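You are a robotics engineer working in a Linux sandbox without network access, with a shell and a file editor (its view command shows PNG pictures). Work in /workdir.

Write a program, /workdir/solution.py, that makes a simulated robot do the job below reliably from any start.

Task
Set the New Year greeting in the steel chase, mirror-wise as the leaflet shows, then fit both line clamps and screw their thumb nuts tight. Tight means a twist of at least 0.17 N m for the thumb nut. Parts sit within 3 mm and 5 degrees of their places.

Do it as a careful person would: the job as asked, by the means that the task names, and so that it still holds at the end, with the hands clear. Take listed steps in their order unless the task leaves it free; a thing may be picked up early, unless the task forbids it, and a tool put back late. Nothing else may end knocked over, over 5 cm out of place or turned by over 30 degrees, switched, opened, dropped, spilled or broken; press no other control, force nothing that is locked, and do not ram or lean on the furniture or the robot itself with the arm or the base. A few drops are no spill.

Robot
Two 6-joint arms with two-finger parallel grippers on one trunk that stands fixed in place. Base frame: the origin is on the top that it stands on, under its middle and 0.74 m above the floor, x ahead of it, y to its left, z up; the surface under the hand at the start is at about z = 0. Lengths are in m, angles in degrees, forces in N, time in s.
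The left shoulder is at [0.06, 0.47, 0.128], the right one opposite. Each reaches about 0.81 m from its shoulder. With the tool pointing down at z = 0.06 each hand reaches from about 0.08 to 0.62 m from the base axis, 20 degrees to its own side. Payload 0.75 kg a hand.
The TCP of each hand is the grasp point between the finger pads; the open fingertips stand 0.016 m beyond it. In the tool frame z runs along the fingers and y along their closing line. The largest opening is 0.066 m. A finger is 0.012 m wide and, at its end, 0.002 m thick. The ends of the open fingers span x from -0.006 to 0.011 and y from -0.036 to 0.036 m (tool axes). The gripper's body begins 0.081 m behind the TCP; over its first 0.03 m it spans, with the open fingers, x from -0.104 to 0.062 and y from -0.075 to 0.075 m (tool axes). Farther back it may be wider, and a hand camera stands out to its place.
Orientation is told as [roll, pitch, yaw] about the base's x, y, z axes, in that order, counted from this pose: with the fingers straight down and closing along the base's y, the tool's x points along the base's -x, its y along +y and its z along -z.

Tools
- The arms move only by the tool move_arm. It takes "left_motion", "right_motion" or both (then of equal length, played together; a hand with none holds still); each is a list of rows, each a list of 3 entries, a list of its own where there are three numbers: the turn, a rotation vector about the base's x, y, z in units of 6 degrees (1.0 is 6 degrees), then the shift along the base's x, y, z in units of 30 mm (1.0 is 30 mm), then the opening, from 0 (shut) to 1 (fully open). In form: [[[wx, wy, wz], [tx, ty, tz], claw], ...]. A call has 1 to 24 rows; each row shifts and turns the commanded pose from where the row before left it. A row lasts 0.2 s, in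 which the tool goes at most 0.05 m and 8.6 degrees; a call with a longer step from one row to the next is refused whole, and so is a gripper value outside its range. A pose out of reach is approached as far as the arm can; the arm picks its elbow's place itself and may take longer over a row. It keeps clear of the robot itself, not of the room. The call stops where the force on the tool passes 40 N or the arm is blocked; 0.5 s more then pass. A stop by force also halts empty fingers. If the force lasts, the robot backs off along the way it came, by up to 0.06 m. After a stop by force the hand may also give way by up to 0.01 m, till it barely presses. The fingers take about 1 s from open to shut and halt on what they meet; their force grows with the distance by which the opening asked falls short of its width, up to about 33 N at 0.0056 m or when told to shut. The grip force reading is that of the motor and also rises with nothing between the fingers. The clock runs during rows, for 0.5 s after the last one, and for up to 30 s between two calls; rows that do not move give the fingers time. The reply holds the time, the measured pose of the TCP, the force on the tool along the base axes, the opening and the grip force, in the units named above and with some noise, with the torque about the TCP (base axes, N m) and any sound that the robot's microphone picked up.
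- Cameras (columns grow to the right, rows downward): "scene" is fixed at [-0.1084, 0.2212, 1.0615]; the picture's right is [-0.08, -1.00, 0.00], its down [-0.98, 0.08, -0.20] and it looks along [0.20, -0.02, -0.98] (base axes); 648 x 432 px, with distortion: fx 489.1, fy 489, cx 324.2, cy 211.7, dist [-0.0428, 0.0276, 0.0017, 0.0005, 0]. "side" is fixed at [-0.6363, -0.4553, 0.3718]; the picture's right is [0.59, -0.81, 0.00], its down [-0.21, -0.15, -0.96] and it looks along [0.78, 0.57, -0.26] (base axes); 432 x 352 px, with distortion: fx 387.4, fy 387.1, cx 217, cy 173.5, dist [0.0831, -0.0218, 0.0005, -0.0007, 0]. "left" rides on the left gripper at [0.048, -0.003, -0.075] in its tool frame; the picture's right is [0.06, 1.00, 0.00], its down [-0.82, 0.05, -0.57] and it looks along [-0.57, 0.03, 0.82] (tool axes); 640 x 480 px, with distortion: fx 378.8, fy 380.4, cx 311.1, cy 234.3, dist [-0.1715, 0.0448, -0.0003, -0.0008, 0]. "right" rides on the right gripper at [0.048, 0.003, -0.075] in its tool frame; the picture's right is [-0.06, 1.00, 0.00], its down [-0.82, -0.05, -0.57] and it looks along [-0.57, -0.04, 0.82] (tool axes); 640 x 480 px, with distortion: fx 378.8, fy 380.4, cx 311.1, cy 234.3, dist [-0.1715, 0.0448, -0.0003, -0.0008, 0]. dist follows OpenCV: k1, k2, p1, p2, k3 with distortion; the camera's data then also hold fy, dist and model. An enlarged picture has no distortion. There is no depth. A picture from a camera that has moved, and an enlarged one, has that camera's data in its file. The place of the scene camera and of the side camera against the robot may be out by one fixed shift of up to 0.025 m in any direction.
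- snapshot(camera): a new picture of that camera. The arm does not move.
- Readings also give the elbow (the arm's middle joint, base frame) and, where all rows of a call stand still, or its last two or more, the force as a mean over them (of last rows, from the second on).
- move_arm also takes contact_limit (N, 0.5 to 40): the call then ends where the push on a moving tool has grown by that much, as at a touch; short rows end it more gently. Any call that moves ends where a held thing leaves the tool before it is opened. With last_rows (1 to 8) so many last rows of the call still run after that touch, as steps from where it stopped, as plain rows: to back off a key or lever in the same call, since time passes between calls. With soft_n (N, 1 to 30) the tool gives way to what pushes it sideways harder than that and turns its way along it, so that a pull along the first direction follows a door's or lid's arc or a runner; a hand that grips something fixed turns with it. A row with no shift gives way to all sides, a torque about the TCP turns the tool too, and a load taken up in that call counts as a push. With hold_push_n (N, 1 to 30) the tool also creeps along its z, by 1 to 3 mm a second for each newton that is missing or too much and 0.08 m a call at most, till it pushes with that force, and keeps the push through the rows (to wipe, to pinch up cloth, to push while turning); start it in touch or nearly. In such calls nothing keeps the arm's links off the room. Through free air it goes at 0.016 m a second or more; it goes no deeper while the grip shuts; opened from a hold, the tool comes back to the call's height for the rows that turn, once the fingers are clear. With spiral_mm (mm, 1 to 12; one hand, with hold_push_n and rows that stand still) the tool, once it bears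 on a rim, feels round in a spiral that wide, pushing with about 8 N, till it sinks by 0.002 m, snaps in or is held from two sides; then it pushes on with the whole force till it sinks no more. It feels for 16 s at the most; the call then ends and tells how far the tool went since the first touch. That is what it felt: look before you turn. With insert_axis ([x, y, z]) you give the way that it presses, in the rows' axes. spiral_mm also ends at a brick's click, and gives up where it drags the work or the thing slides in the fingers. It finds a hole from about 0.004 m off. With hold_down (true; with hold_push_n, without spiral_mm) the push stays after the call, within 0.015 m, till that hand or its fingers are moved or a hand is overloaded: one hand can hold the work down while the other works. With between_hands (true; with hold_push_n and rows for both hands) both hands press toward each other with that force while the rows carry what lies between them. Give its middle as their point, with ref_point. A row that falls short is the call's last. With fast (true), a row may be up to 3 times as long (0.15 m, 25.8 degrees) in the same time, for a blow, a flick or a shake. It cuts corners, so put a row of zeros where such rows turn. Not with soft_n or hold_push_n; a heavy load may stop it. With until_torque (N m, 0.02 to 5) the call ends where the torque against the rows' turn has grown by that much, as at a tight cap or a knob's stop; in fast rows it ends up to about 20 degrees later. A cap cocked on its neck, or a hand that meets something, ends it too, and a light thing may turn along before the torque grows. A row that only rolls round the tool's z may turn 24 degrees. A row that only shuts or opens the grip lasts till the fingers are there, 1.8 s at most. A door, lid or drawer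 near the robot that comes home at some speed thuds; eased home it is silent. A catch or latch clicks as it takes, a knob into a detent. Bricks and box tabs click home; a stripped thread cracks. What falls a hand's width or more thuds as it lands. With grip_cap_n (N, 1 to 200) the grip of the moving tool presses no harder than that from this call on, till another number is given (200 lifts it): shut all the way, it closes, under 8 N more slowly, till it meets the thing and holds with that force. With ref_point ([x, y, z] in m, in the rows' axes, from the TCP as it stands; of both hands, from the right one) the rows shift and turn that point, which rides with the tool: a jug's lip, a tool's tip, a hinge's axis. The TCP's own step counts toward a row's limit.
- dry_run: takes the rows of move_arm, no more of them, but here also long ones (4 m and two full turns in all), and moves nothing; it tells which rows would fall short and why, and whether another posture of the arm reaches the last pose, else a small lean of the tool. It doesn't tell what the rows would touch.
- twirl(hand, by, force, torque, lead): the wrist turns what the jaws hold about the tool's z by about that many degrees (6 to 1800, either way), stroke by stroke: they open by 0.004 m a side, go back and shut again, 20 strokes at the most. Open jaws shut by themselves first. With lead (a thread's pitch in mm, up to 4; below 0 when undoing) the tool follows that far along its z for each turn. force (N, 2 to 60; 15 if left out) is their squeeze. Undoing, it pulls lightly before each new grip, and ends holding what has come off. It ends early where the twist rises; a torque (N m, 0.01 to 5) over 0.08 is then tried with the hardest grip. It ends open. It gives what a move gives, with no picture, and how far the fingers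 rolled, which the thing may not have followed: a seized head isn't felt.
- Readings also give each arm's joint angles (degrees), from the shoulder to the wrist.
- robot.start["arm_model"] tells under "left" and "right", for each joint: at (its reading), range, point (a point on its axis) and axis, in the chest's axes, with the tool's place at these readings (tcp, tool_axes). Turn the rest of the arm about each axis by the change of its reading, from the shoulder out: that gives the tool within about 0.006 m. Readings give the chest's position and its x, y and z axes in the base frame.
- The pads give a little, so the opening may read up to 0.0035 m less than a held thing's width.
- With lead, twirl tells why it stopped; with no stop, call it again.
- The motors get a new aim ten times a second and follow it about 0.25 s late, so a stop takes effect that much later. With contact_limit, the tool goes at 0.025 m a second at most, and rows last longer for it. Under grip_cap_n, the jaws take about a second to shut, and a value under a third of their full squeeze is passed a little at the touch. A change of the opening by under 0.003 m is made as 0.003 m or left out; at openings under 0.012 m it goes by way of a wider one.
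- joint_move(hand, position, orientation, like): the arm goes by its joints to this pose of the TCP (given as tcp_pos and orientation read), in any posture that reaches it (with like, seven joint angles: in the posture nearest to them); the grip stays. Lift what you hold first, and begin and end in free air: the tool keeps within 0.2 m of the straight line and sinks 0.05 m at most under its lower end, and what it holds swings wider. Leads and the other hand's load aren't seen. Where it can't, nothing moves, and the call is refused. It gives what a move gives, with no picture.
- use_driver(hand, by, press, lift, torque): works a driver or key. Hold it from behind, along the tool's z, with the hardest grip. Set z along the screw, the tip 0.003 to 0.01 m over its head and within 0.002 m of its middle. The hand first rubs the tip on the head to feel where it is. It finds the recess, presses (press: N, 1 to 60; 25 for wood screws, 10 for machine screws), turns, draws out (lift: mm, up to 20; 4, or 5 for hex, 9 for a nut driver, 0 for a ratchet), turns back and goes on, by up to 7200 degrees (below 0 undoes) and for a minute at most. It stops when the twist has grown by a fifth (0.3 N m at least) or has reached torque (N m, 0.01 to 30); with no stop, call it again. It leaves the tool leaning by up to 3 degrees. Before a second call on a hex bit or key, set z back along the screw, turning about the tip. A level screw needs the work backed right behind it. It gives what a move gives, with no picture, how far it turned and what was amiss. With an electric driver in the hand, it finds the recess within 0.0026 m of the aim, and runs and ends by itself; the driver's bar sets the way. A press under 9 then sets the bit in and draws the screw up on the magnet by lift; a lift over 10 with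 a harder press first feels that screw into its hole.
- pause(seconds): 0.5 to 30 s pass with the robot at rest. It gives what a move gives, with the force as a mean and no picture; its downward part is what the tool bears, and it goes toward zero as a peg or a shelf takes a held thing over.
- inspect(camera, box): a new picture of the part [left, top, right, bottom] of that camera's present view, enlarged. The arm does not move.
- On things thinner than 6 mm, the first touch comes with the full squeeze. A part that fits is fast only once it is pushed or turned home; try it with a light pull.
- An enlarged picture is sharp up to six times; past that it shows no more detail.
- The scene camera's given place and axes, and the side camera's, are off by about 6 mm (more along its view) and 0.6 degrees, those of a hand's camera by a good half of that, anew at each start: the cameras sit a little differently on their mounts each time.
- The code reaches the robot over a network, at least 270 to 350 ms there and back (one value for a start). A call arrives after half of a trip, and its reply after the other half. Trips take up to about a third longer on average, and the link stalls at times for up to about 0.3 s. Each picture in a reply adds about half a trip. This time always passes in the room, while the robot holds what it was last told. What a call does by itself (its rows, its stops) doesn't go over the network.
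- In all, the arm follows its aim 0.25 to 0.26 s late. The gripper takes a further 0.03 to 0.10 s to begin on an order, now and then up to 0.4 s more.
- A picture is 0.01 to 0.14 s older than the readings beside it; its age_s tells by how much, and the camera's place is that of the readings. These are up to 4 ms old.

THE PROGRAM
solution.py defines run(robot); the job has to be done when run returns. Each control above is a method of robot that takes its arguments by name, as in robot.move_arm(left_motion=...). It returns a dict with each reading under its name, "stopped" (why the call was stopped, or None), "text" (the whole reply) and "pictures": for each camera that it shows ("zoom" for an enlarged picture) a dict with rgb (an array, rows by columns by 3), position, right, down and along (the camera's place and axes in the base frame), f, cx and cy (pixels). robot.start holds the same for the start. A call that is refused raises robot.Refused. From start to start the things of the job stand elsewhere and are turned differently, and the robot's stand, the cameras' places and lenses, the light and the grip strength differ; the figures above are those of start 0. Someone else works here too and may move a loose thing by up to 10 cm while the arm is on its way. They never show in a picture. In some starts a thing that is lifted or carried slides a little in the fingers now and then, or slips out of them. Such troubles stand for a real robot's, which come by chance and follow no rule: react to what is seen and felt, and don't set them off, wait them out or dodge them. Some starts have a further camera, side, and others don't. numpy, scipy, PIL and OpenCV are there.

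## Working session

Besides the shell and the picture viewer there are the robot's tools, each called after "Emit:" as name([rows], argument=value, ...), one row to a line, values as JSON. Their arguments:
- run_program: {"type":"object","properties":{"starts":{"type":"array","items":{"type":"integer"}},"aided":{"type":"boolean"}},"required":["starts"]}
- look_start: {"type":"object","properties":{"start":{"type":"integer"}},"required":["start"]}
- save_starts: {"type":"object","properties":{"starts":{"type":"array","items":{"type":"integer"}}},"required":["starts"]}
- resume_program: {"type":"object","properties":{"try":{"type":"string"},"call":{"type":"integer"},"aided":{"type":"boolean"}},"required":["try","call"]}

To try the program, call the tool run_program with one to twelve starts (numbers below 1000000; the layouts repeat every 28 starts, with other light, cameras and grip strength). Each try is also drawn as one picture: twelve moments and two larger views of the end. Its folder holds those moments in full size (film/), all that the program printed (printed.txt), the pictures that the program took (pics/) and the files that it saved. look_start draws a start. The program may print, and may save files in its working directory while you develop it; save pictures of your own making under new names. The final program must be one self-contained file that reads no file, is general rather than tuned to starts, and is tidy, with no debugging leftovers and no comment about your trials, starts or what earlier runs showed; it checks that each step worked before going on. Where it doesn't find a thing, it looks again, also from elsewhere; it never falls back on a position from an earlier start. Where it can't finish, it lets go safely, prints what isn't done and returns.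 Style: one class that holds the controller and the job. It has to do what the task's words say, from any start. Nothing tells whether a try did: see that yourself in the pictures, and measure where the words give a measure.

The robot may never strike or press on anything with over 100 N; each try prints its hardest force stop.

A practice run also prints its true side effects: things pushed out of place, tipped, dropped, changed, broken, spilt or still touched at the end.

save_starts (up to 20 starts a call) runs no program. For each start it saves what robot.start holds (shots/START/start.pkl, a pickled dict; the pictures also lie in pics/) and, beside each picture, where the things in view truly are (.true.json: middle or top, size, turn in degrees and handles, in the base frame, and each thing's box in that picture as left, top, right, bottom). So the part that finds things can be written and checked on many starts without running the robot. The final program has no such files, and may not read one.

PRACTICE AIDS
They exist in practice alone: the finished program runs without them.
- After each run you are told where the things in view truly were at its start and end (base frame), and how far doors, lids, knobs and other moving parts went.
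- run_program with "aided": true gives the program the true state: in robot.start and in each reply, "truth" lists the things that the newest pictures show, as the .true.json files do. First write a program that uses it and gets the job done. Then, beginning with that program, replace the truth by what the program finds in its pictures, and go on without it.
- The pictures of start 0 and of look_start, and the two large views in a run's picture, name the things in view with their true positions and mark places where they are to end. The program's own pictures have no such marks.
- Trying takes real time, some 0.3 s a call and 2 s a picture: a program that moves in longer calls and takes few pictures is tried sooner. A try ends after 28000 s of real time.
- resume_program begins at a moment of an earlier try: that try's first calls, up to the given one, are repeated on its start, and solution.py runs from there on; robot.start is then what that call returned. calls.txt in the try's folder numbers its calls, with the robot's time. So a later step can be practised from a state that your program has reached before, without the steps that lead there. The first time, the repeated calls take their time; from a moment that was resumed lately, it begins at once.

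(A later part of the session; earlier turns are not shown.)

```bash
cd /workdir; cat src/c_job.py
```

```text
    # ------------------------------------------------------------------ finding the things

    def outside(self, point):
        """How far a point lies outside the area of the trays and the chase, beyond which tall things may stand."""
        if len(self.area) < 3:
            return np.inf
        return max(-cv2.pointPolygonTest(cv2.convexHull(np.float32(self.area)), tuple(point[:2]), True), 0)

    def look_from(self, arm, goal):
        arm.claw = arm.claw if self.held(arm) else FULL_OPENING
        with suppress(self.Blocked, self.robot.Refused):
            self.travel(arm, goal)
            self.move(arm, goal, rest=1)
        return self.look(arm)

    def view(self, arm, point, height=105.0, twist=0.0):
        """A picture with a point of the table well before the hand's camera, or None."""
        heading = bearing(point[:2] - arm.shoulder[:2]) + twist
        for swing in (0, 60, -60, 120, -120):
            for back in (45, 10, 110):
                goal = shift(*point[:2], height) @ turn("z", heading + swing) @ shift(-back) @ DOWN
                if self.outside(goal[:3, 3]) < 25 and self.reaches(arm, goal):
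                    return self.look_from(arm, goal)
        return None

    def best_view(self, goals):
        """A picture from one of some poses, each given with its cost, by whichever arm gets there best."""
        option = self.best(Record(arm=arm, poses=[goal], cost=cost) for goal, cost in goals for arm in self.arms)
        return option and self.look_from(option.arm, *option.poses)

    def nearest_arm(self, point):
        return min(self.arms, key=lambda arm: distances(point, arm.shoulder[:2]))

    def note_felt(self, picture):
        """Mark the points of the table where a picture shows the felt of a tray."""
        points = apply(invert(self.camera(picture)), np.c_[TABLE, np.full(len(TABLE), FELT)])
        pixels = project(picture, points)[None]
        shown = (sample(self.unhidden(picture), pixels, 0)[0] > .99) & (points[:, 2] > 20)
        felt = np.float32(shown & is_felt(sample(cv2.blur(picture.image, (5, 5)), pixels)[0]))
        self.felt |= cv2.blur(felt.reshape(GRID.shape[1:]), (3, 3)).ravel() > .5
        self.area = np.unique(np.r_[self.area, TABLE[self.felt]], axis=0)

    def overviews(self):
        """Wide pictures of the table: the fixed camera's first, then the hands' from the side and from above."""
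        for arm in self.arms:
            self.park(arm)
        yield self.as_picture(self.robot.snapshot(camera="scene")["pictures"]["scene"])
        for arm in self.arms:
            self.move(arm, shift(250, 400 * arm.side, 220) @ turn("z", -90 * arm.side) @ DOWN, rest=1)
            yield self.look(arm)
            self.park(arm)
        for arm in self.arms if len(self.area) else ():
            yield self.view(arm, self.area.mean(0), 180)

    def find_chase(self, arm=None):
        """Look for the chase all over the table, and make sure of it from close by."""
        for picture in filter(None, self.overviews()):
            self.note_felt(picture)
            origin = shift(250)
            scores = self.search(picture, self.unhidden(picture), invert(self.camera(picture)) @ origin, "chase",
                                 300, range(0, 360, 5), 2.5)
            for score, place in self.peaks(*scores, 2.5, 3, 60):
                middle = (origin @ place)[:3, 3]
                if score - self.outside(middle) / 300 > .33:
                    self.restart(self.chase, origin @ place, spread((25, 25, .2), (.05, .05, 6)))
                    if self.close_in(arm or self.nearest_arm(middle)):
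                        return
        raise self.Setback("the chase is not to be found")

    def close_in(self, arm):
        """Measure the chase from three sides, and with it the errors of an arm and its camera."""
        seen = 0
        for height, twist, reach in ((130, 0, 60), (80, 35, 8), (70, -30, 8)):
            picture = self.view(arm, self.where(self.chase)[:3, 3], height, twist)
            if not picture:
                return False
            if not seen and not self.held(arm):
                self.track_fingers(picture)
            if not self.track(picture, self.chase, reach, range(-15, 16, 3) if reach > 10 else (-2, 0, 2)):
                break
            self.note_felt(picture)
            self.area = np.r_[self.area, apply(self.where(self.chase), box_corners(self.chase.size))[:4, :2]]
            seen += 1
        arm.calibrated = seen > 1
        return arm.calibrated

    def sight_chase(self, picture):
        """Measure the chase, which a touch or another hand may have shifted."""
        before = self.where(self.chase)
        self.loosen(self.chase, spread((.7, .7, .02), (.005, .005, .3)))
        if not self.track(picture, self.chase, 8, (-3, 0, 3), .5):
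            self.loosen(self.chase, spread((30, 30, .02), (.005, .005, 10)))
            if not self.track(picture, self.chase, 130, range(-45, 46, 3), .7):
                self.rise(picture.arm)
                if not self.close_in(picture.arm):
                    self.find_chase(picture.arm)
                raise self.Setback("the chase was lost from sight")
        if np.linalg.norm(difference(self.where(self.chase), before) / spread(8, 4)) > 1:
            raise self.Setback("the chase has moved")

    def adopt(self, find, thing=None):
        """Take a find for the present pose of a thing, or for a new thing.

        What looks the same when turned is taken to stand most nearly as it did, or else as the chase does.
        """
        sigma, repeat = spread((4, 4, .3 if find.on_felt else 2), (.2, .2, 4)), REPEATS.get(find.kind, 360)
        turned = wrap(bearing(self.where(thing or self.chase)[:3, 0]) - bearing(find.pose[:3, 0]))
        pose = find.pose @ turn("z", repeat * round(turned / repeat))
        thing = thing or self.new_thing(find.kind, pose, sigma)
        self.restart(thing, pose, sigma)
        thing.merit, thing.on_felt = find.merit, find.on_felt

    def take_stock(self, picture, centre, reach):
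        """Note the pieces that stand in the trays round a point; gives what looks like a missing one elsewhere."""
        strays = []
        for find in self.spot(picture, centre, reach):
            there = [thing for thing in self.pieces() if distances(self.where(thing)[:3, 3], find.pose[:2, 3]) < 11
                     and (find.kind, thing.kind, find.on_felt) != ("nut", "clamp", False)]
            if not there and find.on_felt:
                self.adopt(find)
            elif not there and find.kind in self.missing() and find.merit > (.35 if find.kind == "space" else .5):
                strays.append(Stray(find.kind, find.pose, SIZES[find.kind][:2], find.kind == "nut"))
            elif there and there[0].carrier is None and there[0].merit < find.merit:
                if there[0].kind != find.kind:
                    self.forget(there.pop(0))
                self.adopt(find, *there[:1])
        return strays

    def forget(self, thing):
        self.things = [other for other in self.things if other is not thing]
        for step in self.steps:
            step.thing = None if step.thing is thing else step.thing

    def lose(self, thing):
        """Give a thing up; it is to be looked for where it was, and along the way that it was carried."""
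        now = self.where(thing)[:3, 3]
        if thing.on_felt and thing.carrier is None:
            self.vacated.append(now)
        carried = any(thing.carrier is arm for arm in self.arms)
        self.last_seen = list(np.linspace(now, thing.origin[:3, 3] if carried else now, 6)[:, :2])
        self.forget(thing)

    def missing(self):
        """The kinds of piece of which fewer are known than the job needs."""
        needed, known = [step.kind for step in self.steps], [thing.kind for thing in self.things]
        return sorted({kind for kind in needed if known.count(kind) < needed.count(kind)})

    def survey(self):
        """Make sure that no piece is missing; a second search looks from another side."""
        if not (self.sweep(0) or self.sweep(70)):
            raise self.Setback("not to be found: " + ", ".join(self.missing()))
        self.last_seen = []

    def sweep(self, twist):
        """Look over the table until no piece is missing: where one was lost, the trays, then round them."""
        unseen, lost, examined = np.ones(len(TABLE), bool), self.last_seen, []
        centre = lost[2] if lost else self.tool(max(self.arms, key=lambda arm: not arm.parked))[:2, 3]
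        while self.missing():
            gaps = distances(TABLE, TABLE[self.felt])
            if lost:
                gaps = np.minimum(gaps + 30, distances(TABLE, lost) - 70)
            gaps = np.minimum(gaps, distances(TABLE, self.where(self.chase)[:2, 3]) / 2 + 30)
            rings = np.where(unseen, np.ceil(np.maximum(gaps - 10, 0) / 50), np.inf)
            if rings.min() > 3:
                return False
            first = np.argmin(rings * 2000 + distances(TABLE, centre))
            centre = TABLE[(rings == rings[first]) & (distances(TABLE, TABLE[first]) < 85)].mean(0)
            unseen[first] = False
            picture = self.view(self.nearest_arm(centre), centre, twist=twist)
            if not picture:
                unseen &= distances(TABLE, [centre, TABLE[first]]) > 40
                continue
            strays = self.take_stock(picture, centre, 90)
            self.note_felt(picture)
            points = apply(invert(self.camera(picture)), np.c_[TABLE, np.full(len(TABLE), 25)])
            clear = sample(cv2.erode(self.unhidden(picture), np.ones((61, 61)), borderValue=0),
                           project(picture, points)[None], 0)[0]
            unseen &= (clear < .99) | (distances(TABLE, centre) > 80)
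            if lost or rings.min() > 0:
                strays += [patch for kind in self.missing() for patch in self.patches(picture, kind, centre, 105)]
                for stray in strays:
                    place = stray.pose[:3, 3]
                    if stray.kind in self.missing() and self.outside(place) < 130 and distances(place, examined) > 15:
                        self.rescue(stray.kind, place, known=[stray] * stray.sure)
                        examined.append(place[:2])
        return True

    # ------------------------------------------------------------------ picking up

    @staticmethod
    def grasp(step, heading, tilt, room):
        """The tool's pose in the frame of a piece, with the fingers `room` away from its neighbour in the line."""
        width, _, top = SIZES[step.kind]
        depth, away = GRIP_DEPTHS[step.kind], -step.line.way
        overhang = max(.7 * depth * np.tan(tilt * DEGREE) * np.cos(heading * DEGREE) * away, 0)
        along = 6.0 if step.kind == "clamp" else away * np.clip(6 + room + overhang - width / 2, 0, width / 2 + 1)
        corner = 5 * np.sin(abs(tilt) * DEGREE) * (step.kind == "clamp")
        tip = (0, 0, TIP[2]) if step.kind == "nut" else TIP
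        return shift(along, 0, top - depth + corner) @ hand_pose(heading, tilt, tip)

    @staticmethod
    def span(thing, grasp):
        """A thing's width between the fingers."""
        return thing.size[0] if thing.kind == "nut" else np.abs(grasp[:2, 1]) @ thing.size[:2]

    def crowding(self, thing, grasp, pose):
        """How far the open hand would reach into other things when it grasps a thing that is at `pose`."""
        half = self.span(thing, grasp) / 2 + 5
        fingers = [(x, side * (half + y), z) for x, z, thick in FINGER_HULL for y in (0, thick) for side in (-1, 1)]
        points = apply(pose @ grasp, np.r_[fingers, BODY])
        points, worst = points[points[:, 2] < 36], 0.0
        for other in self.things:
            if other is not thing:
                inside = other.size * (.5, .5, 0) + 2 - np.abs(apply(invert(self.where(other)), points))
                inside[:, 2] = 2 * (self.top(other) + 1.5 - points[:, 2])
                worst = inside.min(1).max(initial=worst)
        return worst

    def destination(self, arm, step, grasp):
        """A step's place in the chase; a nut goes there turned so that the arm's wrist is straight."""
        if step.kind != "nut":
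            return step.place
        pose = self.where(self.chase) @ step.place
        return step.place @ turn("z", bearing(pose[:3, 3] - arm.shoulder) - bearing(-(pose @ grasp)[:3, 0]))

    def grips(self, step, things, headings):
        """All ways to take one of these things, each with what it costs."""
        tilts = [0] if step.kind == "nut" else [0, 8, -8, 16, -16, 24, -24, 32, -32]
        for thing, heading, tilt in product(things, range(0, 360, 30) if step.kind == "nut" else headings, tilts):
            grasp = self.grasp(step, heading, tilt, 2 if thing.on_felt else 5)
            cost = abs(tilt) / 8 + (tilt < 0) * .3 + self.crowding(thing, grasp, self.where(thing)) + thing.misses
            for arm in self.arms:
                yield Record(arm=arm, thing=thing, grasp=grasp, cost=cost)

    def transfer(self, grip, target, cost=0.0):
        """The option of taking a thing by a grip and bringing it to `target`."""
        return Record(arm=grip.arm, thing=grip.thing, grasp=grip.grasp, target=target, cost=grip.cost + cost,
                      poses=[self.where(grip.thing) @ grip.grasp, target @ grip.grasp])

    def free_places(self, near):
        """The nearest places in the trays that have been emptied, well apart."""
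        taken, free = [self.where(thing)[:2, 3] for thing in self.loose() if thing.kind != "lump"], []
        for place in sorted(self.vacated, key=lambda place: distances(place, near[:2])):
            if distances(place, taken) > 32:
                taken.append(place[:2])
                free.append(shift(*place[:2], FELT))
        return free[:4]

    def fetch(self, step):
        """Pick up a piece for a step; one that no grip takes to its place is first stood elsewhere."""
        self.survey()
        things = [step.thing] if step.thing else [thing for thing in self.loose() if thing.kind == step.kind]
        chase = self.where(self.chase)
        option = self.best(self.transfer(grip, chase @ self.destination(grip.arm, step, grip.grasp))
                           for grip in self.grips(step, things, (0, 180)))
        if option:
            self.pick(option.arm, option.thing, option.grasp)
            if step.kind == "space" and option.arm.opening > DEPTH:
                self.put_back(option.arm)
                self.lose(option.thing)
                self.rescue(step.kind, self.where(option.thing)[:3, 3], lying=True)
                raise self.Setback("the space lay on its side")
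            step.thing = option.thing
            return option.arm
        self.restage(step, things)
        raise self.Setback(f"no grip takes the {step.kind} straight to its place")

    def restage(self, step, things):
        """Stand one of these things on an emptied place, turned as the chase is, from where it is easy to take on."""
< truncated lines 270-475 >
....value)

    def sight_held(self, arm):
        """Measure the chase and the piece in the fingers, which may have slid; tells if the piece was seen."""
        picture, thing = self.look(arm), self.held(arm)
        tops = [apply(pose, (0, 0, thing.size[2]))
                for pose in (self.expect(arm, thing)[0], self.seek(picture, thing, 10, (-4, 0, 4)))]
        slid = distances(tops[0], tops[1][:2]) > 1.2
        self.loosen(thing, spread((1.5, .2, 3), (.5, 4, .5)) if slid else spread((.2, .05, .2), (.1, .4, .1)))
        seen = self.track(picture, thing, 10, (-4, 0, 4), .4)
        self.sight_chase(picture)
        return seen

    def thread(self, arm, place, edge, depth):
        """Lower the held piece toward `place` till its foot is `depth` below an edge, feeling for the way in."""
        thing = self.held(arm)
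        self.move(arm, self.holding(arm, shift(z=edge - 5.5 - place[2, 3]) @ place), pace=3)
        if self.in_chase(thing)[2, 3] > edge - depth:
            felt = self.play(arm, [arm.aim] * 2, hold_push_n=4, spiral_mm=3, insert_axis=[0, 0, -1])
            if not felt["stopped"]:
                arm.goal = self.tool(arm)
                self.start_afresh(arm)
            if self.in_chase(thing)[2, 3] > edge - depth:
                raise self.Setback(f"the {thing.kind} does not go in")

    def approach(self, arm, place, clear):
        """Carry the held piece to `clear` millimetres above a place in the chase."""
        self.travel(arm, self.holding(arm, place))
        seen = False
        for height in (clear + 18, clear + 6):
            self.descend(arm, self.holding(arm, place), [height])
            seen |= self.sight_held(arm)
        if not seen:
            raise self.Setback(f"the {self.held(arm).kind} has shifted in the fingers")
        self.descend(arm, self.holding(arm, place), [clear])

    def line_end(self, step):
        """How far the part of a line that is set before a step reaches, counted toward its closed end."""
        if not step.before:
            return SLOT_END
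        return step.line.way * self.in_chase(step.before.thing)[0, 3] - step.before.thing.size[0] / 2

    def set_type(self, arm, step):
        """Lower a type into the slot behind its neighbour and slide it up to its place."""
        thing, way = step.thing, step.line.way
        short = max(way * step.place[0, 3] + thing.size[0] / 2 - self.line_end(step), 0) + 5
        entry = shift(-way * short) @ step.place
        self.approach(arm, entry, CHASE_TOP - SLOT_FLOOR + 4)
        self.thread(arm, entry, CHASE_TOP, 2.5)
        push = 0.0
        for _ in range(5):
            self.move(arm, self.holding(arm, shift(way * push) @ step.place), pace=2.5)
            short = way * (step.place - self.in_chase(thing))[0, 3]
            if short < .5 or push >= 7:
                break
            push = min(push + short, 7)
        if self.in_chase(thing)[2, 3] > CHASE_TOP - 2.5:
            raise self.Setback(f"the {thing.kind} has come out of the slot")
        self.release(arm, shift(self.in_chase(thing)[0, 3], step.line.y, SLOT_FLOOR), self.chase)

    def fit_clamp(self, arm, step):
        """Thread a clamp over its stud and lower it into the slot, which is tighter than the hole.

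        Leaning toward an outer corner and drawn that way against the stud, its foot is over the slot's middle.
        """
        def leaning(side, pull, height):
            return (step.place @ shift(CLAMP_HOLE + pull, side * pull, height - SLOT_FLOOR)
                    @ turn("y", 2.3) @ turn("x", -2.3 * side) @ shift(-CLAMP_HOLE))

        self.approach(arm, leaning(0, 0, SLOT_FLOOR), STUD_TOP - SLOT_FLOOR + 4)
        self.thread(arm, leaning(0, 0, SLOT_FLOOR), STUD_TOP, 3)
        for side in (1, -1):
            if self.in_chase(step.thing)[2, 3] > CHASE_TOP - 1.8:
                self.move(arm, *[self.holding(arm, leaning(side, 2, height))
                                 for height in (CHASE_TOP + 5, SLOT_FLOOR + 2)], pace=2)
        if self.in_chase(step.thing)[2, 3] > CHASE_TOP - 1.8:
            self.thread(arm, step.place, CHASE_TOP, 1.8)
        self.move(arm, self.holding(arm, shift(z=.5) @ step.place), pace=1)
        self.release(arm, step.place, self.chase)

    def start_nut(self, arm, step):
        """Put a nut on its stud and give it its first turn."""
        place = self.destination(arm, step, invert(step.thing.pose.value))
        self.approach(arm, place, STUD_TOP - NUT_START + 4)
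        self.thread(arm, place, STUD_TOP, 1.3)
        self.sight_held(arm)
        if np.linalg.norm((self.in_chase(step.thing) - place)[:3, 3]) > 2:
            raise self.Setback("the nut does not sit on its stud")
        self.restart(step.thing, shift(z=-.4) @ place, spread((.3, .3, 1), (1, 1, .1)), self.chase)
        with suppress(self.Blocked):
            self.roll(arm, max(-self.free_arc(arm, step.thing)[0], 30))
        self.grip(arm, arm.opening + 12)

    def check(self, picture, step):
        """See that a piece that has been let go sits in its place; the next type will close a small gap."""
        arm, thing = picture.arm, step.thing
        self.sight_chase(picture)
        if not self.track(picture, thing, 4, (-3, 0, 3)):
            self.move(arm, shift(z=20) @ arm.goal)
            if not self.track(self.look(arm), thing, 4, (-3, 0, 3)):
                self.confirm(arm, thing)
                self.restart(thing, self.in_chase(thing), spread(.5, .5), self.chase)
        follower = next((other.kind for other in self.steps if other.before is step), None)
        along = {"clamp": 1.5, None: 2.5}.get(follower, 8)
        snug = shift(.4 * step.line.way) @ step.place
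        if (np.abs(pose_step(invert(snug) @ self.in_chase(thing))) > spread((along, 1.5, 2), 4)).any():
            raise self.Setback(f"the {step.kind} does not sit in its place")

    def look_into_chase(self, place):
        above = self.where(self.chase) @ place @ shift(z=45)
        return self.best_view((above @ hand_pose(heading, 0), heading % 180 / 90) for heading in range(0, 360, 90))

    def review(self, step):
        """Look again at a type that has been set; if it has been upset since, it is to be set anew."""
        picture = self.look_into_chase(self.in_chase(step.thing))
        if picture:
            step.done = False
            self.loosen(step.thing, spread((2, .3, .3), .5))
            self.check(picture, step)
            step.done = True

    def check_stud(self, step):
        """Look whether a nut that is missing has stayed on its stud; it then only has to be screwed down."""
        picture = self.look_into_chase(step.place)
        if picture:
            self.sight_chase(picture)
            step.thing = self.new_thing("nut", step.place, spread(1, 1))
            self.restart(step.thing, shift(z=-1) @ step.place, spread((.4, .4, 2.5), (3, 3, .1)), self.chase)
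            if not self.track(picture, step.thing, 4, least=.7):
                self.forget(step.thing)

    # ------------------------------------------------------------------ screwing

    def over_nut(self, arm, nut, heading, inset=.5):
        """The pose for gripping a nut on its stud, `inset` farther onto the pads than the tool's axis."""
        foot = self.where(nut)[:3, 3]
        tips = max(foot[2] + 2, NUT_SEAT + 3)
        heading += bearing(foot - arm.shoulder)
        return shift(*foot[:2], tips + TIP[2]) @ turn("z", heading) @ DOWN @ shift(-inset)

    def free_arc(self, arm, nut):
        """The headings between which a hand can roll over a nut without meeting the robot itself."""
        nearer = shift(*self.where(nut)[:2, 3] * -5 / np.hypot(*self.where(nut)[:2, 3]))
        free = [side for side in range(-160, 161, 10) if self.reaches(arm, nearer @ self.over_nut(arm, nut, side))]
        arc = max(np.split(free or [0], np.flatnonzero(np.diff(free) > 10) + 1), key=len)
        return arc[0], arc[-1]

    def roll(self, arm, degrees):
        """Turn a gripped nut down along its thread; tells whether it met resistance."""
        poses = [arm.aim @ turn("z", degrees * part) @ shift(z=PITCH * degrees * part / 360)
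                 for part in np.linspace(0, 1, int(degrees / 14) + 2)[1:]]
        stopped = self.play(arm, poses, until_torque=.13)["stopped"]
        arm.goal = self.tool(arm)
        return bool(stopped)

    def take_nut(self, arm, nut, *how):
        """Grip a nut on its stud, clear of the clamp."""
        arm.claw, goal = nut.size[0] + 11, self.over_nut(arm, nut, *how)
        if distances(goal[:3, 3], self.tool(arm)[:2, 3]) > 15:
            self.travel(arm, goal)
        self.move(arm, shift(z=goal[2, 3] + 24 - arm.goal[2, 3]) @ arm.goal)
        self.jump(arm, shift(z=24) @ goal)
        self.descend(arm, goal, [10])
        picture = self.look(arm)
        self.sight_chase(picture)
        self.loosen(nut, spread((.05, .05, .7), .05))
        if not self.track(picture, nut, 4, least=.4) and self.in_chase(nut)[2, 3] > NUT_START - 2:
            self.confirm(arm, nut)
            raise self.Setback("the nut is not on its stud")
        self.arrive(arm, self.over_nut(arm, nut, *how), (1.5, 2, 1.6))
        self.grip(arm, 0)
        if abs(arm.opening - nut.size[0]) > 3:
            raise self.Setback("the fingers did not take the nut squarely")

    def wring(self, arm, inset):
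        """Turn on in small steps till the nut is well over tight or the pads slip; gives the greatest twist."""
        twists = []
        for _ in range(24):
            aim = arm.aim @ shift(inset) @ turn("z", 4) @ shift(-inset)
            reply = self.play(arm, [aim] * 4)
            twists.append(-np.dot(reply[arm.name + "_ft_torque"], arm.reading[:3, 2]))
            if twists[-1] > NUT_TORQUE + .15 or max(twists[:-10], default=0) > NUT_TORQUE:
                break
        arm.goal = self.tool(arm)
        return max(twists)

    def room_to_screw(self, nut):
        """The arm that is to screw a nut down, and the headings at which its strokes end and begin."""
        for arm in sorted(self.arms, key=lambda arm: self.strain(arm, self.over_nut(arm, nut, 0)) + arm.parked):
            last, first = self.free_arc(arm, nut)
            if first - last >= 100:
                return arm, last, first
        raise self.Setback("no hand has room to turn the nut")

    def screw_nut(self, nut):
        """Run a nut down stroke by stroke, then tighten it; the last twist is always a forward one."""
        arm, last, first = self.room_to_screw(nut)
        seated = tight = False
        for _ in range(30):
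            self.take_nut(arm, nut, *(((first + last) / 2 + 45, 3.0) if seated else (first,)))
            low = self.in_chase(nut)[2, 3] < NUT_SEAT + 2.2
            try:
                if seated:
                    tight, seated = low and self.wring(arm, 3.0) > NUT_TORQUE + .07, False
                else:
                    seated = self.roll(arm, first - last) and low
                    nut.pose.value = shift(z=0 if seated else PITCH * (last - first) / 360) @ nut.pose.value
            except self.Blocked:
                here = wrap(bearing(-arm.goal[:3, 0]) - bearing(arm.goal[:3, 3] - arm.shoulder))
                last, first = max((last, here - 30), (here + 10, first), key=lambda arc: arc[1] - arc[0])
            self.grip(arm, nut.size[0] + 11)
            if tight:
                return
            if first - last < 70:
                break
        raise self.Setback("the nut does not come tight")

    # ------------------------------------------------------------------ the job

    def carry_out(self):
        """Do the first step that is not done yet."""
        step = self.pending()[0]
        if step.kind == "nut" and not step.thing and "nut" in self.missing():
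            self.check_stud(step)
        if not (step.kind == "nut" and step.thing and step.thing.carrier is self.chase):
            arm = next((arm for arm in self.arms if self.held(arm)), None) or self.fetch(step)
            step.thing.misses += 1
            if step.thing.misses > 3:
                self.put_back(arm)
                if step.before and step.kind != "nut":
                    self.review(step.before)
                raise self.Setback(f"the {step.kind} needs a new grip")
            {"clamp": self.fit_clamp, "nut": self.start_nut}.get(step.kind, self.set_type)(arm, step)
        if step.kind == "nut":
            self.screw_nut(step.thing)
        else:
            self.move(arm, shift(z=32) @ arm.goal)
            self.check(self.look(arm), step)
        step.done = True

    def recover(self):
        """Get both hands into free air, with nothing in them but a piece that is on its way to the chase."""
        for arm in self.arms:
            thing = self.held(arm)
            if thing and arm.opening < 6:
                self.lose(thing)
            elif thing and all(step.thing is not thing for step in self.steps):
                self.put_back(arm)
            elif not thing and not arm.claw:
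                self.grip(arm, arm.opening + 11)
            self.rise(arm)
        for thing in self.loose():
            if thing.kind == "lump":
                self.lose(thing)

    def persist(self, action):
        """Do something, starting it anew after each setback, up to a limit."""
        reasons = []
        while True:
            try:
                if reasons:
                    self.recover()
                return action()
            except (self.Setback, self.robot.Refused) as setback:
                reasons.append(str(setback))
                self.setbacks += 1
                if len(reasons) > 11 or self.setbacks > 70 or sum("to be found" in text for text in reasons) > 1:
                    raise self.Setback(reasons[-1]) from None

    def prepare(self):
        self.find_chase()
        for arm in self.arms:
            if not arm.calibrated and not self.close_in(arm):
                raise self.Setback(f"the {arm.name} hand's camera does not see the chase")
        self.survey()

    def withdraw(self):
        """Put down whatever is still held and take both hands away."""
        self.recover()
        for arm in self.arms:
            if self.held(arm):
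                self.put_back(arm)
        for arm in sorted(self.arms, key=lambda arm: arm.parked):
            self.park(arm)

    def run(self):
        try:
            self.persist(self.prepare)
            while self.pending():
                self.persist(self.carry_out)
            print("The greeting is set, both clamps are fitted and both nuts are tight.")
        except self.Setback as reason:
            print(f"Stopped ({reason}). Not done:",
                  ", ".join(f"{step.kind} of the line {step.line.name}" for step in self.pending()))
        self.setbacks = 0
        try:
            self.persist(self.withdraw)
        except self.Setback as reason:
            print(f"The hands are not clear ({reason}).")
```

```bash
cd /workdir; sed -n 268,478p src/c_job.py
```

```text
    def restage(self, step, things):
        """Stand one of these things on an emptied place, turned as the chase is, from where it is easy to take on."""
        chase, options = self.where(self.chase), []
        grips = list(self.grips(step, things, (0, 90, 180, 270)))
        grasps = [self.grasp(step, heading, tilt, 2) for heading in (0, 180) for tilt in (0, 24, -24)]
        for near in (chase @ step.place, self.where(things[0])):
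            for place in self.free_places(near[:3, 3])[:3]:
                place = place @ turn("z", bearing(chase[:3, 0]))
                onward = min(self.strain(arm, place @ grasp)
                             + self.strain(arm, chase @ self.destination(arm, step, grasp) @ grasp)
                             for arm in self.arms for grasp in grasps)
                options += [self.transfer(grip, place, min(onward, 6)) for grip in grips]
        option = self.best(options)
        if option:
            self.carry(option)

    def find_head(self, picture, thing):
        """Tell from close by which way round an H stands; its bar lies a little above the middle."""
        seen, mask = self.expect(picture.arm, thing)[0], self.unhidden(picture, self.top(thing))
        prior = np.diag(spread((1, 1, 2), (.5, .5, 2)) ** 2)
        kept, turned = (self.fit(picture, mask, self.shapes[thing.kind], pose, pose, prior, (3, 2, 2))
                        for pose in (seen, seen @ turn("z", 180)))
        if turned.share > kept.share + .06:
            thing.pose.value = thing.pose.value @ turn("z", 180)

    def confirm(self, arm, thing):
        """Make sure from close by that a thing is what and where it is thought to be."""
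        picture, before = self.look(arm), self.where(thing)
        finds = self.spot(picture, before[:3, 3], 16)
        alike = [find for find in finds if find.kind == thing.kind]
        if alike:
            self.adopt(min(alike, key=lambda find: distances(find.pose[:3, 3], before[:2, 3])), thing)
            if thing.kind == "H":
                self.find_head(picture, thing)
        if not (self.track(picture, thing) if alike else not finds and self.track(picture, thing, 3, least=.85)):
            self.lose(thing)
            self.take_stock(picture, before[:3, 3], 110)
            raise self.Setback(f"the {thing.kind} is not where it was")
        if np.linalg.norm(difference(self.where(thing), before) / spread(15, 15)) > 1:
            raise self.Setback(f"the {thing.kind} has been moved")

    def arrive(self, arm, goal, slack):
        """Bring the open hand down to within `slack` of `goal`, going up again if it lands on something."""
        for _ in range(4):
            self.descend(arm, goal, [0])
            error = (invert(goal) @ self.tool(arm))[:3, 3]
            if (np.abs(error) < slack).all():
                return
            if error[2] < -3.5:
                self.move(arm, shift(z=8 - error[2]) @ goal)
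        raise self.Setback("the fingers do not get into place")

    def pick(self, arm, thing, grasp):
        arm.claw = self.span(thing, grasp) + 11
        self.travel(arm, self.where(thing) @ grasp)
        self.descend(arm, self.where(thing) @ grasp, [30])
        if thing.kind == "lump":
            self.descend(arm, self.where(thing) @ grasp, [22])
            self.fumbled = (self.where(thing) @ grasp)[:3, 1]
            self.arrive(arm, self.where(thing) @ grasp, (2.5, 2.5, 2 if thing.settled else 9))
        else:
            self.confirm(arm, thing)
            self.descend(arm, self.where(thing) @ grasp, [GRIP_DEPTHS[thing.kind] + 5])
            thing.misses += 1
            if not self.track(self.look(arm), thing):
                raise self.Setback(f"the {thing.kind} has been moved")
            self.arrive(arm, self.where(thing) @ grasp, (2, 2.5, 2 if thing.kind in GLYPHS else 1.3))
            self.track(self.look(arm), thing)
        self.grip(arm, 0)
        if arm.opening < 6 or abs(arm.opening - self.span(thing, grasp)) > (12 if thing.kind == "lump" else 3):
            raise self.Setback(f"the fingers did not take the {thing.kind} squarely")
        thing.misses, thing.origin, self.fumbled = 0, self.where(thing), np.zeros(3)
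        if thing.on_felt:
            self.vacated.append(thing.origin[:3, 3])
        # The pads centre the piece between them and square it up.
        pose = invert(grasp)
        pose[:3, 3] = (invert(self.tool(arm)) @ thing.origin)[:3, 3] * (1, 0, 1) + pose[:3, 3] * (0, 1, 0)
        self.restart(thing, pose, spread((1, .3, .8), (.6, 1.5, .5)), arm)

    def release(self, arm, pose, carrier=None):
        """Let go of what the hand holds, which then rests at `pose`."""
        thing = self.held(arm)
        thing.on_felt = abs(pose[2, 3] - FELT) < 1 and not carrier and thing.kind != "lump"
        self.restart(thing, pose, spread((1.5, .7, .4), (.5, .5, 1)), carrier)
        self.grip(arm, arm.opening + 12)

    def set_down(self, arm, pose):
        goal = pose @ invert(self.held(arm).pose.value)
        self.travel(arm, goal)
        self.descend(arm, goal, [25, 8])
        self.move(arm, shift(z=-1) @ goal, pace=3)
        self.release(arm, pose)
        self.rise(arm)

    def put_back(self, arm):
        """Stand what the hand holds on the emptied place nearest to where it came from."""
        origin, grasp = self.held(arm).origin, invert(self.held(arm).pose.value)
        places = [place @ turn("z", bearing(origin[:3, 0])) for place in self.free_places(origin[:3, 3])]
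        self.set_down(arm, next((place for place in places if self.reaches(arm, place @ grasp)), origin))

    def carry(self, option):
        self.pick(option.arm, option.thing, option.grasp)
        self.set_down(option.arm, option.target)

    # ------------------------------------------------------------------ pieces that have fallen

    def size_up(self, kind, place, lying, known):
        """Look straight down on a stray piece, which shows its outline however it lies; gives it as a lump.

        Steel may mirror the table and not show from there; what is `known` of it then has to do.
        """
        plumb = shift(19, 0, 65) @ hand_pose(0, -20, (0, 0, 0))
        for _ in range(3):
            picture = self.best_view((shift(*place[:2]) @ turn("z", side) @ plumb, 0) for side in range(0, 360, 30))
            if not picture:
                return None
            strays = [] if lying else self.take_stock(picture, place, 30)
            if not any(stray.sure for stray in strays):
                strays += self.patches(picture, kind, place, 50) or known
            if not strays:
                return None
            stray = min(strays[::-1], key=lambda stray: distances(stray.pose[:3, 3], place[:2]) // 10)
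            place, before = stray.pose[:3, 3], place
            if distances(place, before[:2]) < 9:
                break
        pose = shift(*place[:2]) @ turn("z", bearing(stray.pose[:3, 0]))
        floor = max(self.surfaces(picture, self.unhidden(picture), shift(z=8) @ pose, (*stray.sides, 14)))
        lump = self.new_thing("lump", shift(z=floor) @ pose, spread(2, 3), (*stray.sides, 18.0))
        lump.piece, lump.settled = kind, False
        lump.picture = Record(**{**vars(picture), "place": self.camera(picture)})
        return lump

    def lump_grips(self, lump, side, heading, tilt, aside=0.0):
        """Take a lump low down, where the picture shows clear ground for the fingers."""
        low = 2.5 if self.where(lump)[2, 3] > FELT + 1 else 4.0
        grasp = turn("z", side) @ shift(aside, 0, low + 5 * np.sin(abs(tilt) * DEGREE)) @ hand_pose(heading, tilt)
        goal, half, picture = self.where(lump) @ grasp, self.span(lump, grasp) / 2, lump.picture
        tips = [[(x, way * (half + y), TIP[2] - 5) for x in range(-3, 12, 2) for y in (4, 6, 8, 10)] for way in (-1, 1)]
        ground = sample(picture.image, project(picture, apply(invert(picture.place) @ goal, tips))) + 12
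        cost = (min(np.log(ground).std(1).max() * 12, 3) + 3 * self.crowding(lump, grasp, self.where(lump))
                + 3 * abs(self.fumbled @ goal[:3, 1]) + abs(aside) / 3)
        return [Record(arm=arm, thing=lump, grasp=grasp, cost=cost) for arm in self.arms if half < 27]

    def removals(self, lump):
        """Ways to take a lump to an emptied place, lying across the arm's reach so that it is easy to turn."""
        places = self.free_places(self.where(lump)[:3, 3])
        askew = bearing(self.in_chase(lump)[0])
        for start, side, tilt in product((0, askew), (0, 90, 180, 270), (0, 15, -15, 30, -30)):
            grips = [self.lump_grips(lump, start + side, 0, tilt, aside) for aside in (0, 4, -4)]
            for grip, place in product(min(grips, key=lambda grips: sum(grip.cost for grip in grips)), places):
                across = bearing(place[:3, 3] - grip.arm.shoulder) + 90 * (lump.piece not in ("clamp", "nut"))
                cost = abs(tilt) / 10 + self.span(lump, grip.grasp) / 20
                cost += 2 * lump.settled * (distances(place[:3, 3], self.where(lump)[:2, 3]) < 20)
                for target in (place @ turn("z", across + swing) for swing in (0, 180)):
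                    yield self.transfer(grip, target, cost + 3 * self.crowding(lump, grip.grasp, target))

    def pattern(self, lump, side):
        """How patterned one side of a type is that lies in a tray; only its face is not plain."""
        pose = self.where(lump) @ turn("z", side)
        picture = self.best_view((pose @ turn("z", 180 + swing) @ shift(-back, 0, 65) @ DOWN, abs(swing) / 20 + cost)
                                 for swing in (0, 25, -25) for back, cost in ((70, 0), (35, 1)))
        if not picture:
            return .07
        length, width = np.roll(lump.size[:2], side // 90)
        end = [[(length / 2, y * width, z) for y in np.linspace(-.3, .3, 15)] for z in range(3, 12)]
        colours = sample(picture.image, project(picture, apply(invert(self.camera(picture)) @ pose, end)))
        return np.log(colours.sum(2) + 36).std(1).mean()

    def tops(self, lump):
        """The sides of a lump that may come up, as angles from its length."""
        if lump.piece not in GLYPHS:
            return (0, 180) if lump.piece == "space" else (90, 270)
        patterns = {}
        for side in (0, 180, 90, 270) if lump.size[0] < lump.size[1] + 3 else (0, 180):
            if max(patterns.values(), default=0) < .15:
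                patterns[side] = self.pattern(lump, side)
        return [side for side, pattern in patterns.items() if pattern > max(patterns.values()) - .03]

    def turnings(self, lump):
        """Ways to tip a lump over its lower edge, with the hand leaning one way first and then the other."""
        for side in self.tops(lump):
            edge = shift(np.roll(lump.size[:2], side // 90)[0] / 2) @ turn("z", -side)
            for heading, tilt, by in ((0, -35, 79), (0, -30, 72), (180, 43, 79), (180, 40, 72)):
                for grip, swing in product(self.lump_grips(lump, side, heading, tilt), range(0, 360, 30)):
                    target = self.where(lump) @ turn("z", swing) @ shift(7) @ turn("y", -by) @ edge
                    yield self.transfer(grip, target, (79 - by) / 4 + 3 * self.crowding(lump, grip.grasp, target))

    def rescue(self, kind, place, lying=False, known=()):
        """Take a stray piece to an emptied place in a tray, and turn it there until it stands upright."""
        for moves in range(8):
            lump = self.size_up(kind, place, lying, () if moves else known)
            if not lump:
                return
            lump.settled = moves > 0
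            turning = lump.settled and self.best(self.turnings(lump))
            option = turning or self.best(self.removals(lump))
            if option:
                self.carry(option)
            self.lose(lump)
            if not option:
                return
            place, lying = option.target[:3, 3], lying and not turning

    # ------------------------------------------------------------------ putting in place

    def holding(self, arm, place):
        """The tool's pose that brings what it holds to a place in the chase."""
        return self.where(self.chase) @ place @ invert(self.held(arm).pose.value)

    def sight_held(self, arm):
        """Measure the chase and the piece in the fingers, which may have slid; tells if the piece was seen."""
```

```bash
cd /workdir; sed -n 1,330p src/b_core.py
```

```text
class Typesetter:
    """The controller and the job."""

    class Setback(Exception):
        """A step did not work out; it may be tried again after a new look."""

    class Blocked(Setback):
        """The robot's own body or a joint's end kept the arm from its way."""

    def __init__(self, robot):
        self.robot = robot
        self.shapes = {kind: shape_of(kind) for kind in SIZES}
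        self.covariance = np.zeros((0, 0))
        self.unknowns = []
        self.things = []
        self.chase = self.new_thing("chase", np.eye(4), spread(1, 1))
        self.steps = job_steps()
        self.setbacks = 0
        self.felt = np.zeros(len(TABLE), bool)
        self.area = np.zeros((0, 2))
        self.vacated, self.last_seen = [], []
        self.fumbled = np.zeros(3)
        self.arms = [self.new_arm("left", 1), self.new_arm("right", -1)]
        self.take_readings(robot.start)
        for arm in self.arms:
            arm.aim = arm.goal = arm.reading
            arm.mount = invert(arm.reading) @ self.as_picture(robot.start["pictures"][arm.name]).place

    # ------------------------------------------------------------------ estimation

    def unknown(self, value, sigma):
        """Add six numbers to the filter: joint offsets, or the error of a pose."""
        count = len(self.covariance)
        self.covariance = block_diag(self.covariance, np.diag(sigma ** 2))
        self.unknowns.append(Record(value=value, rows=slice(count, count + 6)))
        return self.unknowns[-1]

    def fade(self, unknown, keep, sigma):
        """Keep that share of what is known about an unknown and let the rest lapse to `sigma`."""
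        self.covariance[unknown.rows] *= keep
        self.covariance[:, unknown.rows] *= keep
        self.covariance[unknown.rows, unknown.rows] += (1 - keep ** 2) * np.diag(sigma ** 2)

    def loosen(self, thing, sigma):
        """Allow for a thing's having shifted by about `sigma`."""
        self.covariance[thing.pose.rows, thing.pose.rows] += np.diag(sigma ** 2)

    def restart(self, thing, pose, sigma, carrier=None):
        """A thing is now at `pose`: in the base frame, or in that of the arm or the chase that carries it."""
        thing.pose.value, thing.carrier = pose, carrier
        self.fade(thing.pose, 0, sigma)

    def new_thing(self, kind, pose, sigma, size=None):
        thing = Record(kind=kind, size=np.array(size or SIZES[kind]), pose=self.unknown(pose, sigma), carrier=None,
                       origin=pose, misses=0, merit=1.0, on_felt=False)
        self.things.append(thing)
        return thing

    def new_arm(self, name, side):
        model = self.robot.start["arm_model"][name]
        chest = np.array(self.robot.start["chest position"])
        axes = np.array(model["axis"])[JOINTS]
        points = (np.array(model["point"])[JOINTS] + chest) * 1000
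        along, right = np.array([-.574, .0345 * side, .818]), np.array([.06 * side, .9982, 0])
        seat = frame([right, np.cross(along, right), along], (48, -2.4 * side, -75))
        return Record(name=name, side=side, shoulder=points[1], points=points,
                      axes=axes / np.linalg.norm(axes, axis=1, keepdims=True),
                      zero=np.radians(model["at"])[JOINTS],
                      home=frame(model["tool_axes"], (np.array(model["tcp"]) + chest) * 1000),
                      offsets=self.unknown(np.zeros(6), np.radians([.9, .5, .5, 2.5, 2.0, 2.5])),
                      seat=self.unknown(seat, spread(4, .25)),
                      play=self.unknown(np.eye(4), spread(.5, .15)),
                      reading=None, lag=np.zeros(6), claw=FULL_OPENING, parked=False, calibrated=False)

    @staticmethod
    def kinematics(arm, joints):
        """The tool's pose, and the twist of each joint in the base frame."""
        pose, twists = np.eye(4), []
        for axis, point, angle in zip(arm.axes, arm.points, joints - arm.zero):
            direction = pose[:3, :3] @ axis
            twists.append(np.r_[np.cross(apply(pose, point), direction), direction])
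            pose = pose @ shift(*point) @ step_pose(np.r_[0, 0, 0, axis * angle]) @ shift(*-point)
        return pose @ arm.home, np.array(twists).T

    def joints_for(self, arm, pose):
        azimuth = bearing(pose[:3, 3] - arm.shoulder)
        roll = wrap(bearing(-pose[:3, 0]) - azimuth)
        joints = np.radians([-arm.side * azimuth, 20, 90, 0, 70, arm.side * roll])
        scale = spread(1, 1 / DEGREE * WRIST)
        for _ in range(12):
            reached, twists = self.kinematics(arm, joints)
            slope = scale[:, None] * (adjoint(shift(*-reached[:3, 3])) @ twists)
            error = scale * difference(pose, reached)
            joints = joints + np.clip(np.linalg.solve(slope.T @ slope + 200 * np.eye(6), slope.T @ error), -.4, .4)
            if np.abs(error).max() < .5:
                break
        return joints

    def bend(self, arm, joints, by):
        """What turning the joints a little farther does to the tool's pose."""
        return self.kinematics(arm, joints + by)[0] @ invert(self.kinematics(arm, joints)[0])

    def tool(self, arm):
        """Where the tool truly is, as far as is known."""
        return self.bend(arm, arm.joints, arm.offsets.value) @ arm.reading @ arm.play.value

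    def where(self, thing):
        if thing.carrier is None:
            return thing.pose.value
        return (self.where(self.chase) if thing.carrier is self.chase else self.tool(thing.carrier)) @ thing.pose.value

    def top(self, thing):
        return self.where(thing)[2, 3] + thing.size[2]

    def held(self, arm):
        return next((thing for thing in self.things if thing.carrier is arm), None)

    def pieces(self):
        return [thing for thing in self.things if thing is not self.chase]

    def loose(self):
        return [thing for thing in self.pieces() if thing.carrier is None]

    def pending(self):
        return [step for step in self.steps if not step.done]

    def in_chase(self, thing):
        return invert(self.where(self.chase)) @ self.where(thing)

    def over_chase(self, point):
        return (np.abs(apply(invert(self.where(self.chase)), (*point[:2], 0))[:2]) < self.chase.size[:2] / 2).all()

    def take_readings(self, reply):
        for arm in self.arms:
            reading = shift(*np.array(reply[arm.name + "_tcp_pos"]) * 1000)
            reading[:3, :3] = Rotation.from_euler("xyz", reply[arm.name + "_orientation"], True).as_matrix()
            reading = reading @ DOWN
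            if arm.reading is not None:
                moved = np.linalg.norm(difference(reading, arm.reading) * spread(1, 100 / DEGREE))
                keep = np.exp(-moved / 150)
                arm.play.value = step_pose(keep * pose_step(arm.play.value))
                self.fade(arm.play, keep, spread(.5, .15))
            arm.reading = reading
            arm.joints = np.radians(reply[arm.name + "_joint angles"])[JOINTS]
            arm.opening = reply[arm.name + "_opening"] * 1000

    def expect(self, arm, thing):
        """A thing's pose before the hand's camera, and its slope by the unknowns. None is the tool."""
        slope = np.zeros((6, len(self.covariance)))
        in_tool = np.eye(4)
        if thing:
            slope[:, thing.pose.rows] = np.eye(6)
            in_tool = thing.pose.value
        if thing and thing.carrier is self.chase:
            slope[:, self.chase.pose.rows] = adjoint(invert(thing.pose.value))
        if thing and thing.carrier is not arm:
            in_tool = invert(self.tool(arm)) @ self.where(thing)
            slope[:, arm.play.rows] = -adjoint(invert(in_tool))
            twists = self.kinematics(arm, arm.joints + arm.offsets.value)[1]
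            slope[:, arm.offsets.rows] = -adjoint(invert(self.where(thing))) @ twists
        seen = invert(arm.seat.value) @ in_tool
        slope[:, arm.seat.rows] = -adjoint(invert(seen))
        return seen, slope

    def learn(self, slope, prior, fit):
        """Take in a fit that moved an expected pose, which was uncertain by `prior`."""
        gain = self.covariance @ slope.T @ np.linalg.inv(prior)
        self.covariance -= gain @ (prior - fit.covariance) @ gain.T
        self.covariance = (self.covariance + self.covariance.T) / 2
        change = gain @ fit.step
        for unknown in self.unknowns:
            part = change[unknown.rows]
            unknown.value = unknown.value + part if unknown.value.ndim == 1 else unknown.value @ step_pose(part)

    # ------------------------------------------------------------------ seeing

    @staticmethod
    def as_picture(data, arm=None):
        image = cv2.GaussianBlur(data["rgb"].astype(np.float32), (0, 0), .7)
        return Record(image=image, clear=np.ones(image.shape[:2], np.float32), arm=arm,
                      focal=np.array([data["f"], data.get("fy", data["f"])]),
                      centre=np.array([data["cx"], data["cy"]]), dist=data.get("dist", (0,) * 5),
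                      place=frame([data["right"], data["down"], data["along"]], np.array(data["position"]) * 1000))

    def look(self, arm):
        picture = self.as_picture(self.robot.snapshot(camera=arm.name)["pictures"][arm.name], arm)
        arm.reading = picture.place @ invert(arm.mount)
        return picture

    def camera(self, picture):
        return self.tool(picture.arm) @ picture.arm.seat.value if picture.arm else picture.place

    def unhidden(self, picture, level=np.inf):
        """The part of a picture that neither the fingers nor pieces that stand out above `level` cover."""
        mask, arm = picture.clear.copy(), picture.arm
        if arm:
            for side in (-1, 1):
                finger = (np.array(FINGER_COVER) + (0, arm.opening / 2, 0)) * (1, side, 1)
                cover(mask, project(picture, apply(invert(arm.seat.value), finger)))
        for thing in self.pieces():
            if self.top(thing) > level + 2.5:
                self.blank(picture, mask, self.where(thing), thing.size, level)
        return cv2.erode(mask, np.ones((3, 3)))

    def blank(self, picture, mask, pose, size, level=0.0):
        """Take out of a mask what a box covers with its part above `level`."""
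        corners = apply(pose, box_corners(np.add(size, (1.5, 1.5, .5))))
        corners[:, 2] = np.maximum(corners[:, 2], level)
        corners = apply(invert(self.camera(picture)), corners)
        if corners[:, 2].min() > 20:
            cover(mask, cv2.convexHull(project(picture, corners).astype(np.float32))[:, 0])

    @staticmethod
    def overhead(picture, mask, plane, half, cell):
        """A plane (given before the camera) as seen from straight above, and where it is seen."""
        steps = np.arange(-half, half + 1) * cell
        points = apply(plane, np.dstack([*np.meshgrid(steps, steps), np.zeros((len(steps),) * 2)]))
        pixels = project(picture, points)
        blur = .4 * cell * picture.focal[0] / np.linalg.norm(plane[:3, 3])
        image = cv2.GaussianBlur(picture.image, (0, 0), max(blur, .3))
        return sample(image, pixels), sample(mask, pixels, 0) * (points[..., 2] > 20)

    def search(self, picture, mask, seen, kind, reach, angles, cell):
        """Score a kind of thing at all shifts up to `reach` from `seen`; gives best scores and angles."""
        shape = self.shapes[kind]
        core = int(np.hypot(*shape.size[:2]) / 2 / cell) + 2
        image, clear = self.overhead(picture, mask, seen @ shift(z=shape.size[2]), int(reach / cell) + core, cell)
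        image = cv2.GaussianBlur(image, (0, 0), .7)
        slopes = (np.gradient(image, axis=1) + 1j * np.gradient(image, axis=0)) * clear[..., None]
        floor = 1.5 + .03 * image.mean(2)
        fields = []
        for colour in np.unique(shape.colours, axis=0):
            if colour.any():
                field = slopes @ colour / np.hypot(np.abs(slopes @ colour), floor)
            else:
                field = (slopes ** 2).sum(2) / ((np.abs(slopes) ** 2).sum(2) + floor ** 2)
            fields.append((np.dstack([field.real, field.imag]).astype(np.float32),
                           (shape.colours == colour).all(1), 1 if colour.any() else 2))
        scores = []
        for angle in angles:
            twist = np.exp(1j * angle * DEGREE)
            spots = (shape.points @ (1, 1j, 0)) * twist / cell + core * (1 + 1j)
            normals = (shape.tangents @ (1, 1j, 0)) * twist * 1j
            score = 0
            for field, chosen, power in fields:
                kernel = np.zeros((2 * core + 1,) * 2, complex)
                cells = np.round(spots.imag[chosen]).astype(int), np.round(spots.real[chosen]).astype(int)
                np.add.at(kernel, cells, normals[chosen] ** power * shape.weights[chosen])
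                score = score + cv2.matchTemplate(field, np.dstack([kernel.real, kernel.imag]).astype(np.float32),
                                                  cv2.TM_CCORR)
            scores.append(score / shape.weights.sum())
        return np.max(scores, 0), np.asarray(angles)[np.argmax(scores, 0)]

    @staticmethod
    def peaks(scores, angles, cell, count, apart=8.0):
        """The best places of a search, each as its score and its pose from where the search began."""
        scores, found = scores.copy(), []
        for _ in range(count):
            row, column = np.unravel_index(scores.argmax(), scores.shape)
            x, y = (np.array([column, row]) - len(scores) // 2) * cell
            found.append((scores[row, column], shift(x, y) @ turn("z", angles[row, column])))
            cv2.circle(scores, (int(column), int(row)), int(apart / cell), -1, -1)
        return found

    @staticmethod
    def edges(picture, mask, shape, seen, span):
        """For each sample of an outline, the nearest edge in the picture that has the right colours."""
        points = apply(seen, shape.points)
        pixels = project(picture, points)
        tangents = project(picture, apply(seen, shape.points + .1 * shape.tangents)) - pixels
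        tangents /= np.linalg.norm(tangents, axis=1, keepdims=True) + 1e-12
        normals = tangents[:, ::-1] * (1, -1)
        across, along = np.arange(-span - 1.5, span + 1.6, .5), np.linspace(-2.4, 2.4, 5)
        profiles = sample(picture.image, pixels[:, None, None] + across[:, None, None] * normals[:, None, None]
                          + along[:, None] * tangents[:, None, None]).mean(2)
        steps, across = profiles[:, 4:] - profiles[:, :-4], across[3:-3]
        rises = np.where(shape.colours.any(1)[:, None], np.einsum("nsc,nc->ns", steps, shape.colours),
                         np.linalg.norm(steps, axis=2))
        if span > 5:
            # In a wide search, a shadow or a dark wall must not pass for an edge that is known by its hue.
            hues = np.einsum("nsc,nc->ns", profiles, shape.colours) / (profiles.mean(2) + 5)
            tinted = np.ptp(shape.colours, axis=1) > 0
            rises[tinted] = np.minimum(rises, 200 * (hues[:, 4:] - hues[:, :-4]))[tinted]
        before, rise, after = rises[:, :-2], rises[:, 1:-1], rises[:, 2:]
        merit = np.where((rise >= before) & (rise >= after), rise * np.exp(-.5 * (across / span) ** 2), 0)
        best = np.arange(len(points)), merit.argmax(1)
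        offsets = across[best[1]] + .25 * (before - after)[best] / np.minimum((before - 2 * rise + after)[best], -1e-6)
        eye = invert(seen)[:3, 3] - shape.points
        facing = np.cross(shape.tangents, eye)[:, 2] / np.linalg.norm(eye, axis=1)
        shown = (sample(mask, pixels[None], 0)[0] > .99) & (points[:, 2] > 20)
        return Record(normals=normals, pixels=pixels + offsets[:, None] * normals, shown=shown,
                      weights=np.where(facing < -.08, shape.near, shape.weights) * shown,
                      found=np.clip(merit[best] / 8 - .4, 0, 1), contrast=np.tanh(steps[:, 1:-1][best].mean(1) / 40))

    def fit(self, picture, mask, shape, seen, expected, covariance, spans):
        """Draw an outline onto the picture's edges, starting at `seen` and held by what is expected.

        Glare makes bright things look larger, by `bloom` pixels all round; that is fitted too.
        """
        stiffness, bloom = block_diag(np.linalg.inv(covariance), 1 / .3 ** 2), 0.0
        for span in spans:
            edges = self.edges(picture, mask, shape, seen, span)
            for _ in range(3):
                errors, *nudged = [((project(picture, apply(seen, shape.points + nudge)) - edges.pixels)
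                                    * edges.normals).sum(1) for nudge in np.r_[np.zeros((1, 3)), .01 * np.eye(3)]]
                slope = (np.array(nudged) - errors).T / .01
                slope = np.c_[slope, np.cross(shape.points, slope), -edges.contrast]
                errors -= bloom * edges.contrast
                trust = edges.weights * edges.found / (1 + (errors / max(.25 * span, .5)) ** 2) ** 1.5 / .7 ** 2
                curvature = slope.T @ (slope * trust[:, None]) + stiffness
                pull = slope.T @ (trust * errors) + stiffness @ np.r_[pose_step(invert(expected) @ seen), bloom]
                change = -np.linalg.solve(curvature, pull)
                seen, bloom = seen @ step_pose(change[:6]), bloom + change[6]
        step = pose_step(invert(expected) @ seen)
        return Record(seen=seen, step=step, covariance=np.linalg.inv(curvature)[:6, :6], bloom=bloom,
                      surprise=np.sqrt(step @ stiffness[:6, :6] @ step),
                      share=edges.weights @ (edges.found * (np.abs(errors) < 1.2)) / max(edges.weights.sum(), 1e-6),
                      shown=np.average(edges.shown, weights=shape.weights))

    def likeness(self, picture, mask, kind, seen):
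        """How much the top inside a fitted outline looks like that kind of piece, up to 1."""
        width, depth, top = SIZES[kind]
        image, clear = self.overhead(picture, mask, seen @ shift(z=top), 24, .5)
        grid = np.dstack(np.meshgrid(*[np.arange(-24, 25) * .5] * 2))
        if kind in GLYPHS:
            # The face is bright and the shoulder below it dark; the walls between them are left out.
            eye = invert(seen)[:3, 3] - (0, 0, top - RELIEF)
            drop = RELIEF * eye[:2] / eye[2]
            face, *walls = [glyph_picture(kind, part * drop, 24, .5) for part in (0, .5, 1)]
            shoulder = (np.abs(grid - drop) < (width / 2 - .9, depth / 2 - .9)).all(2)
```

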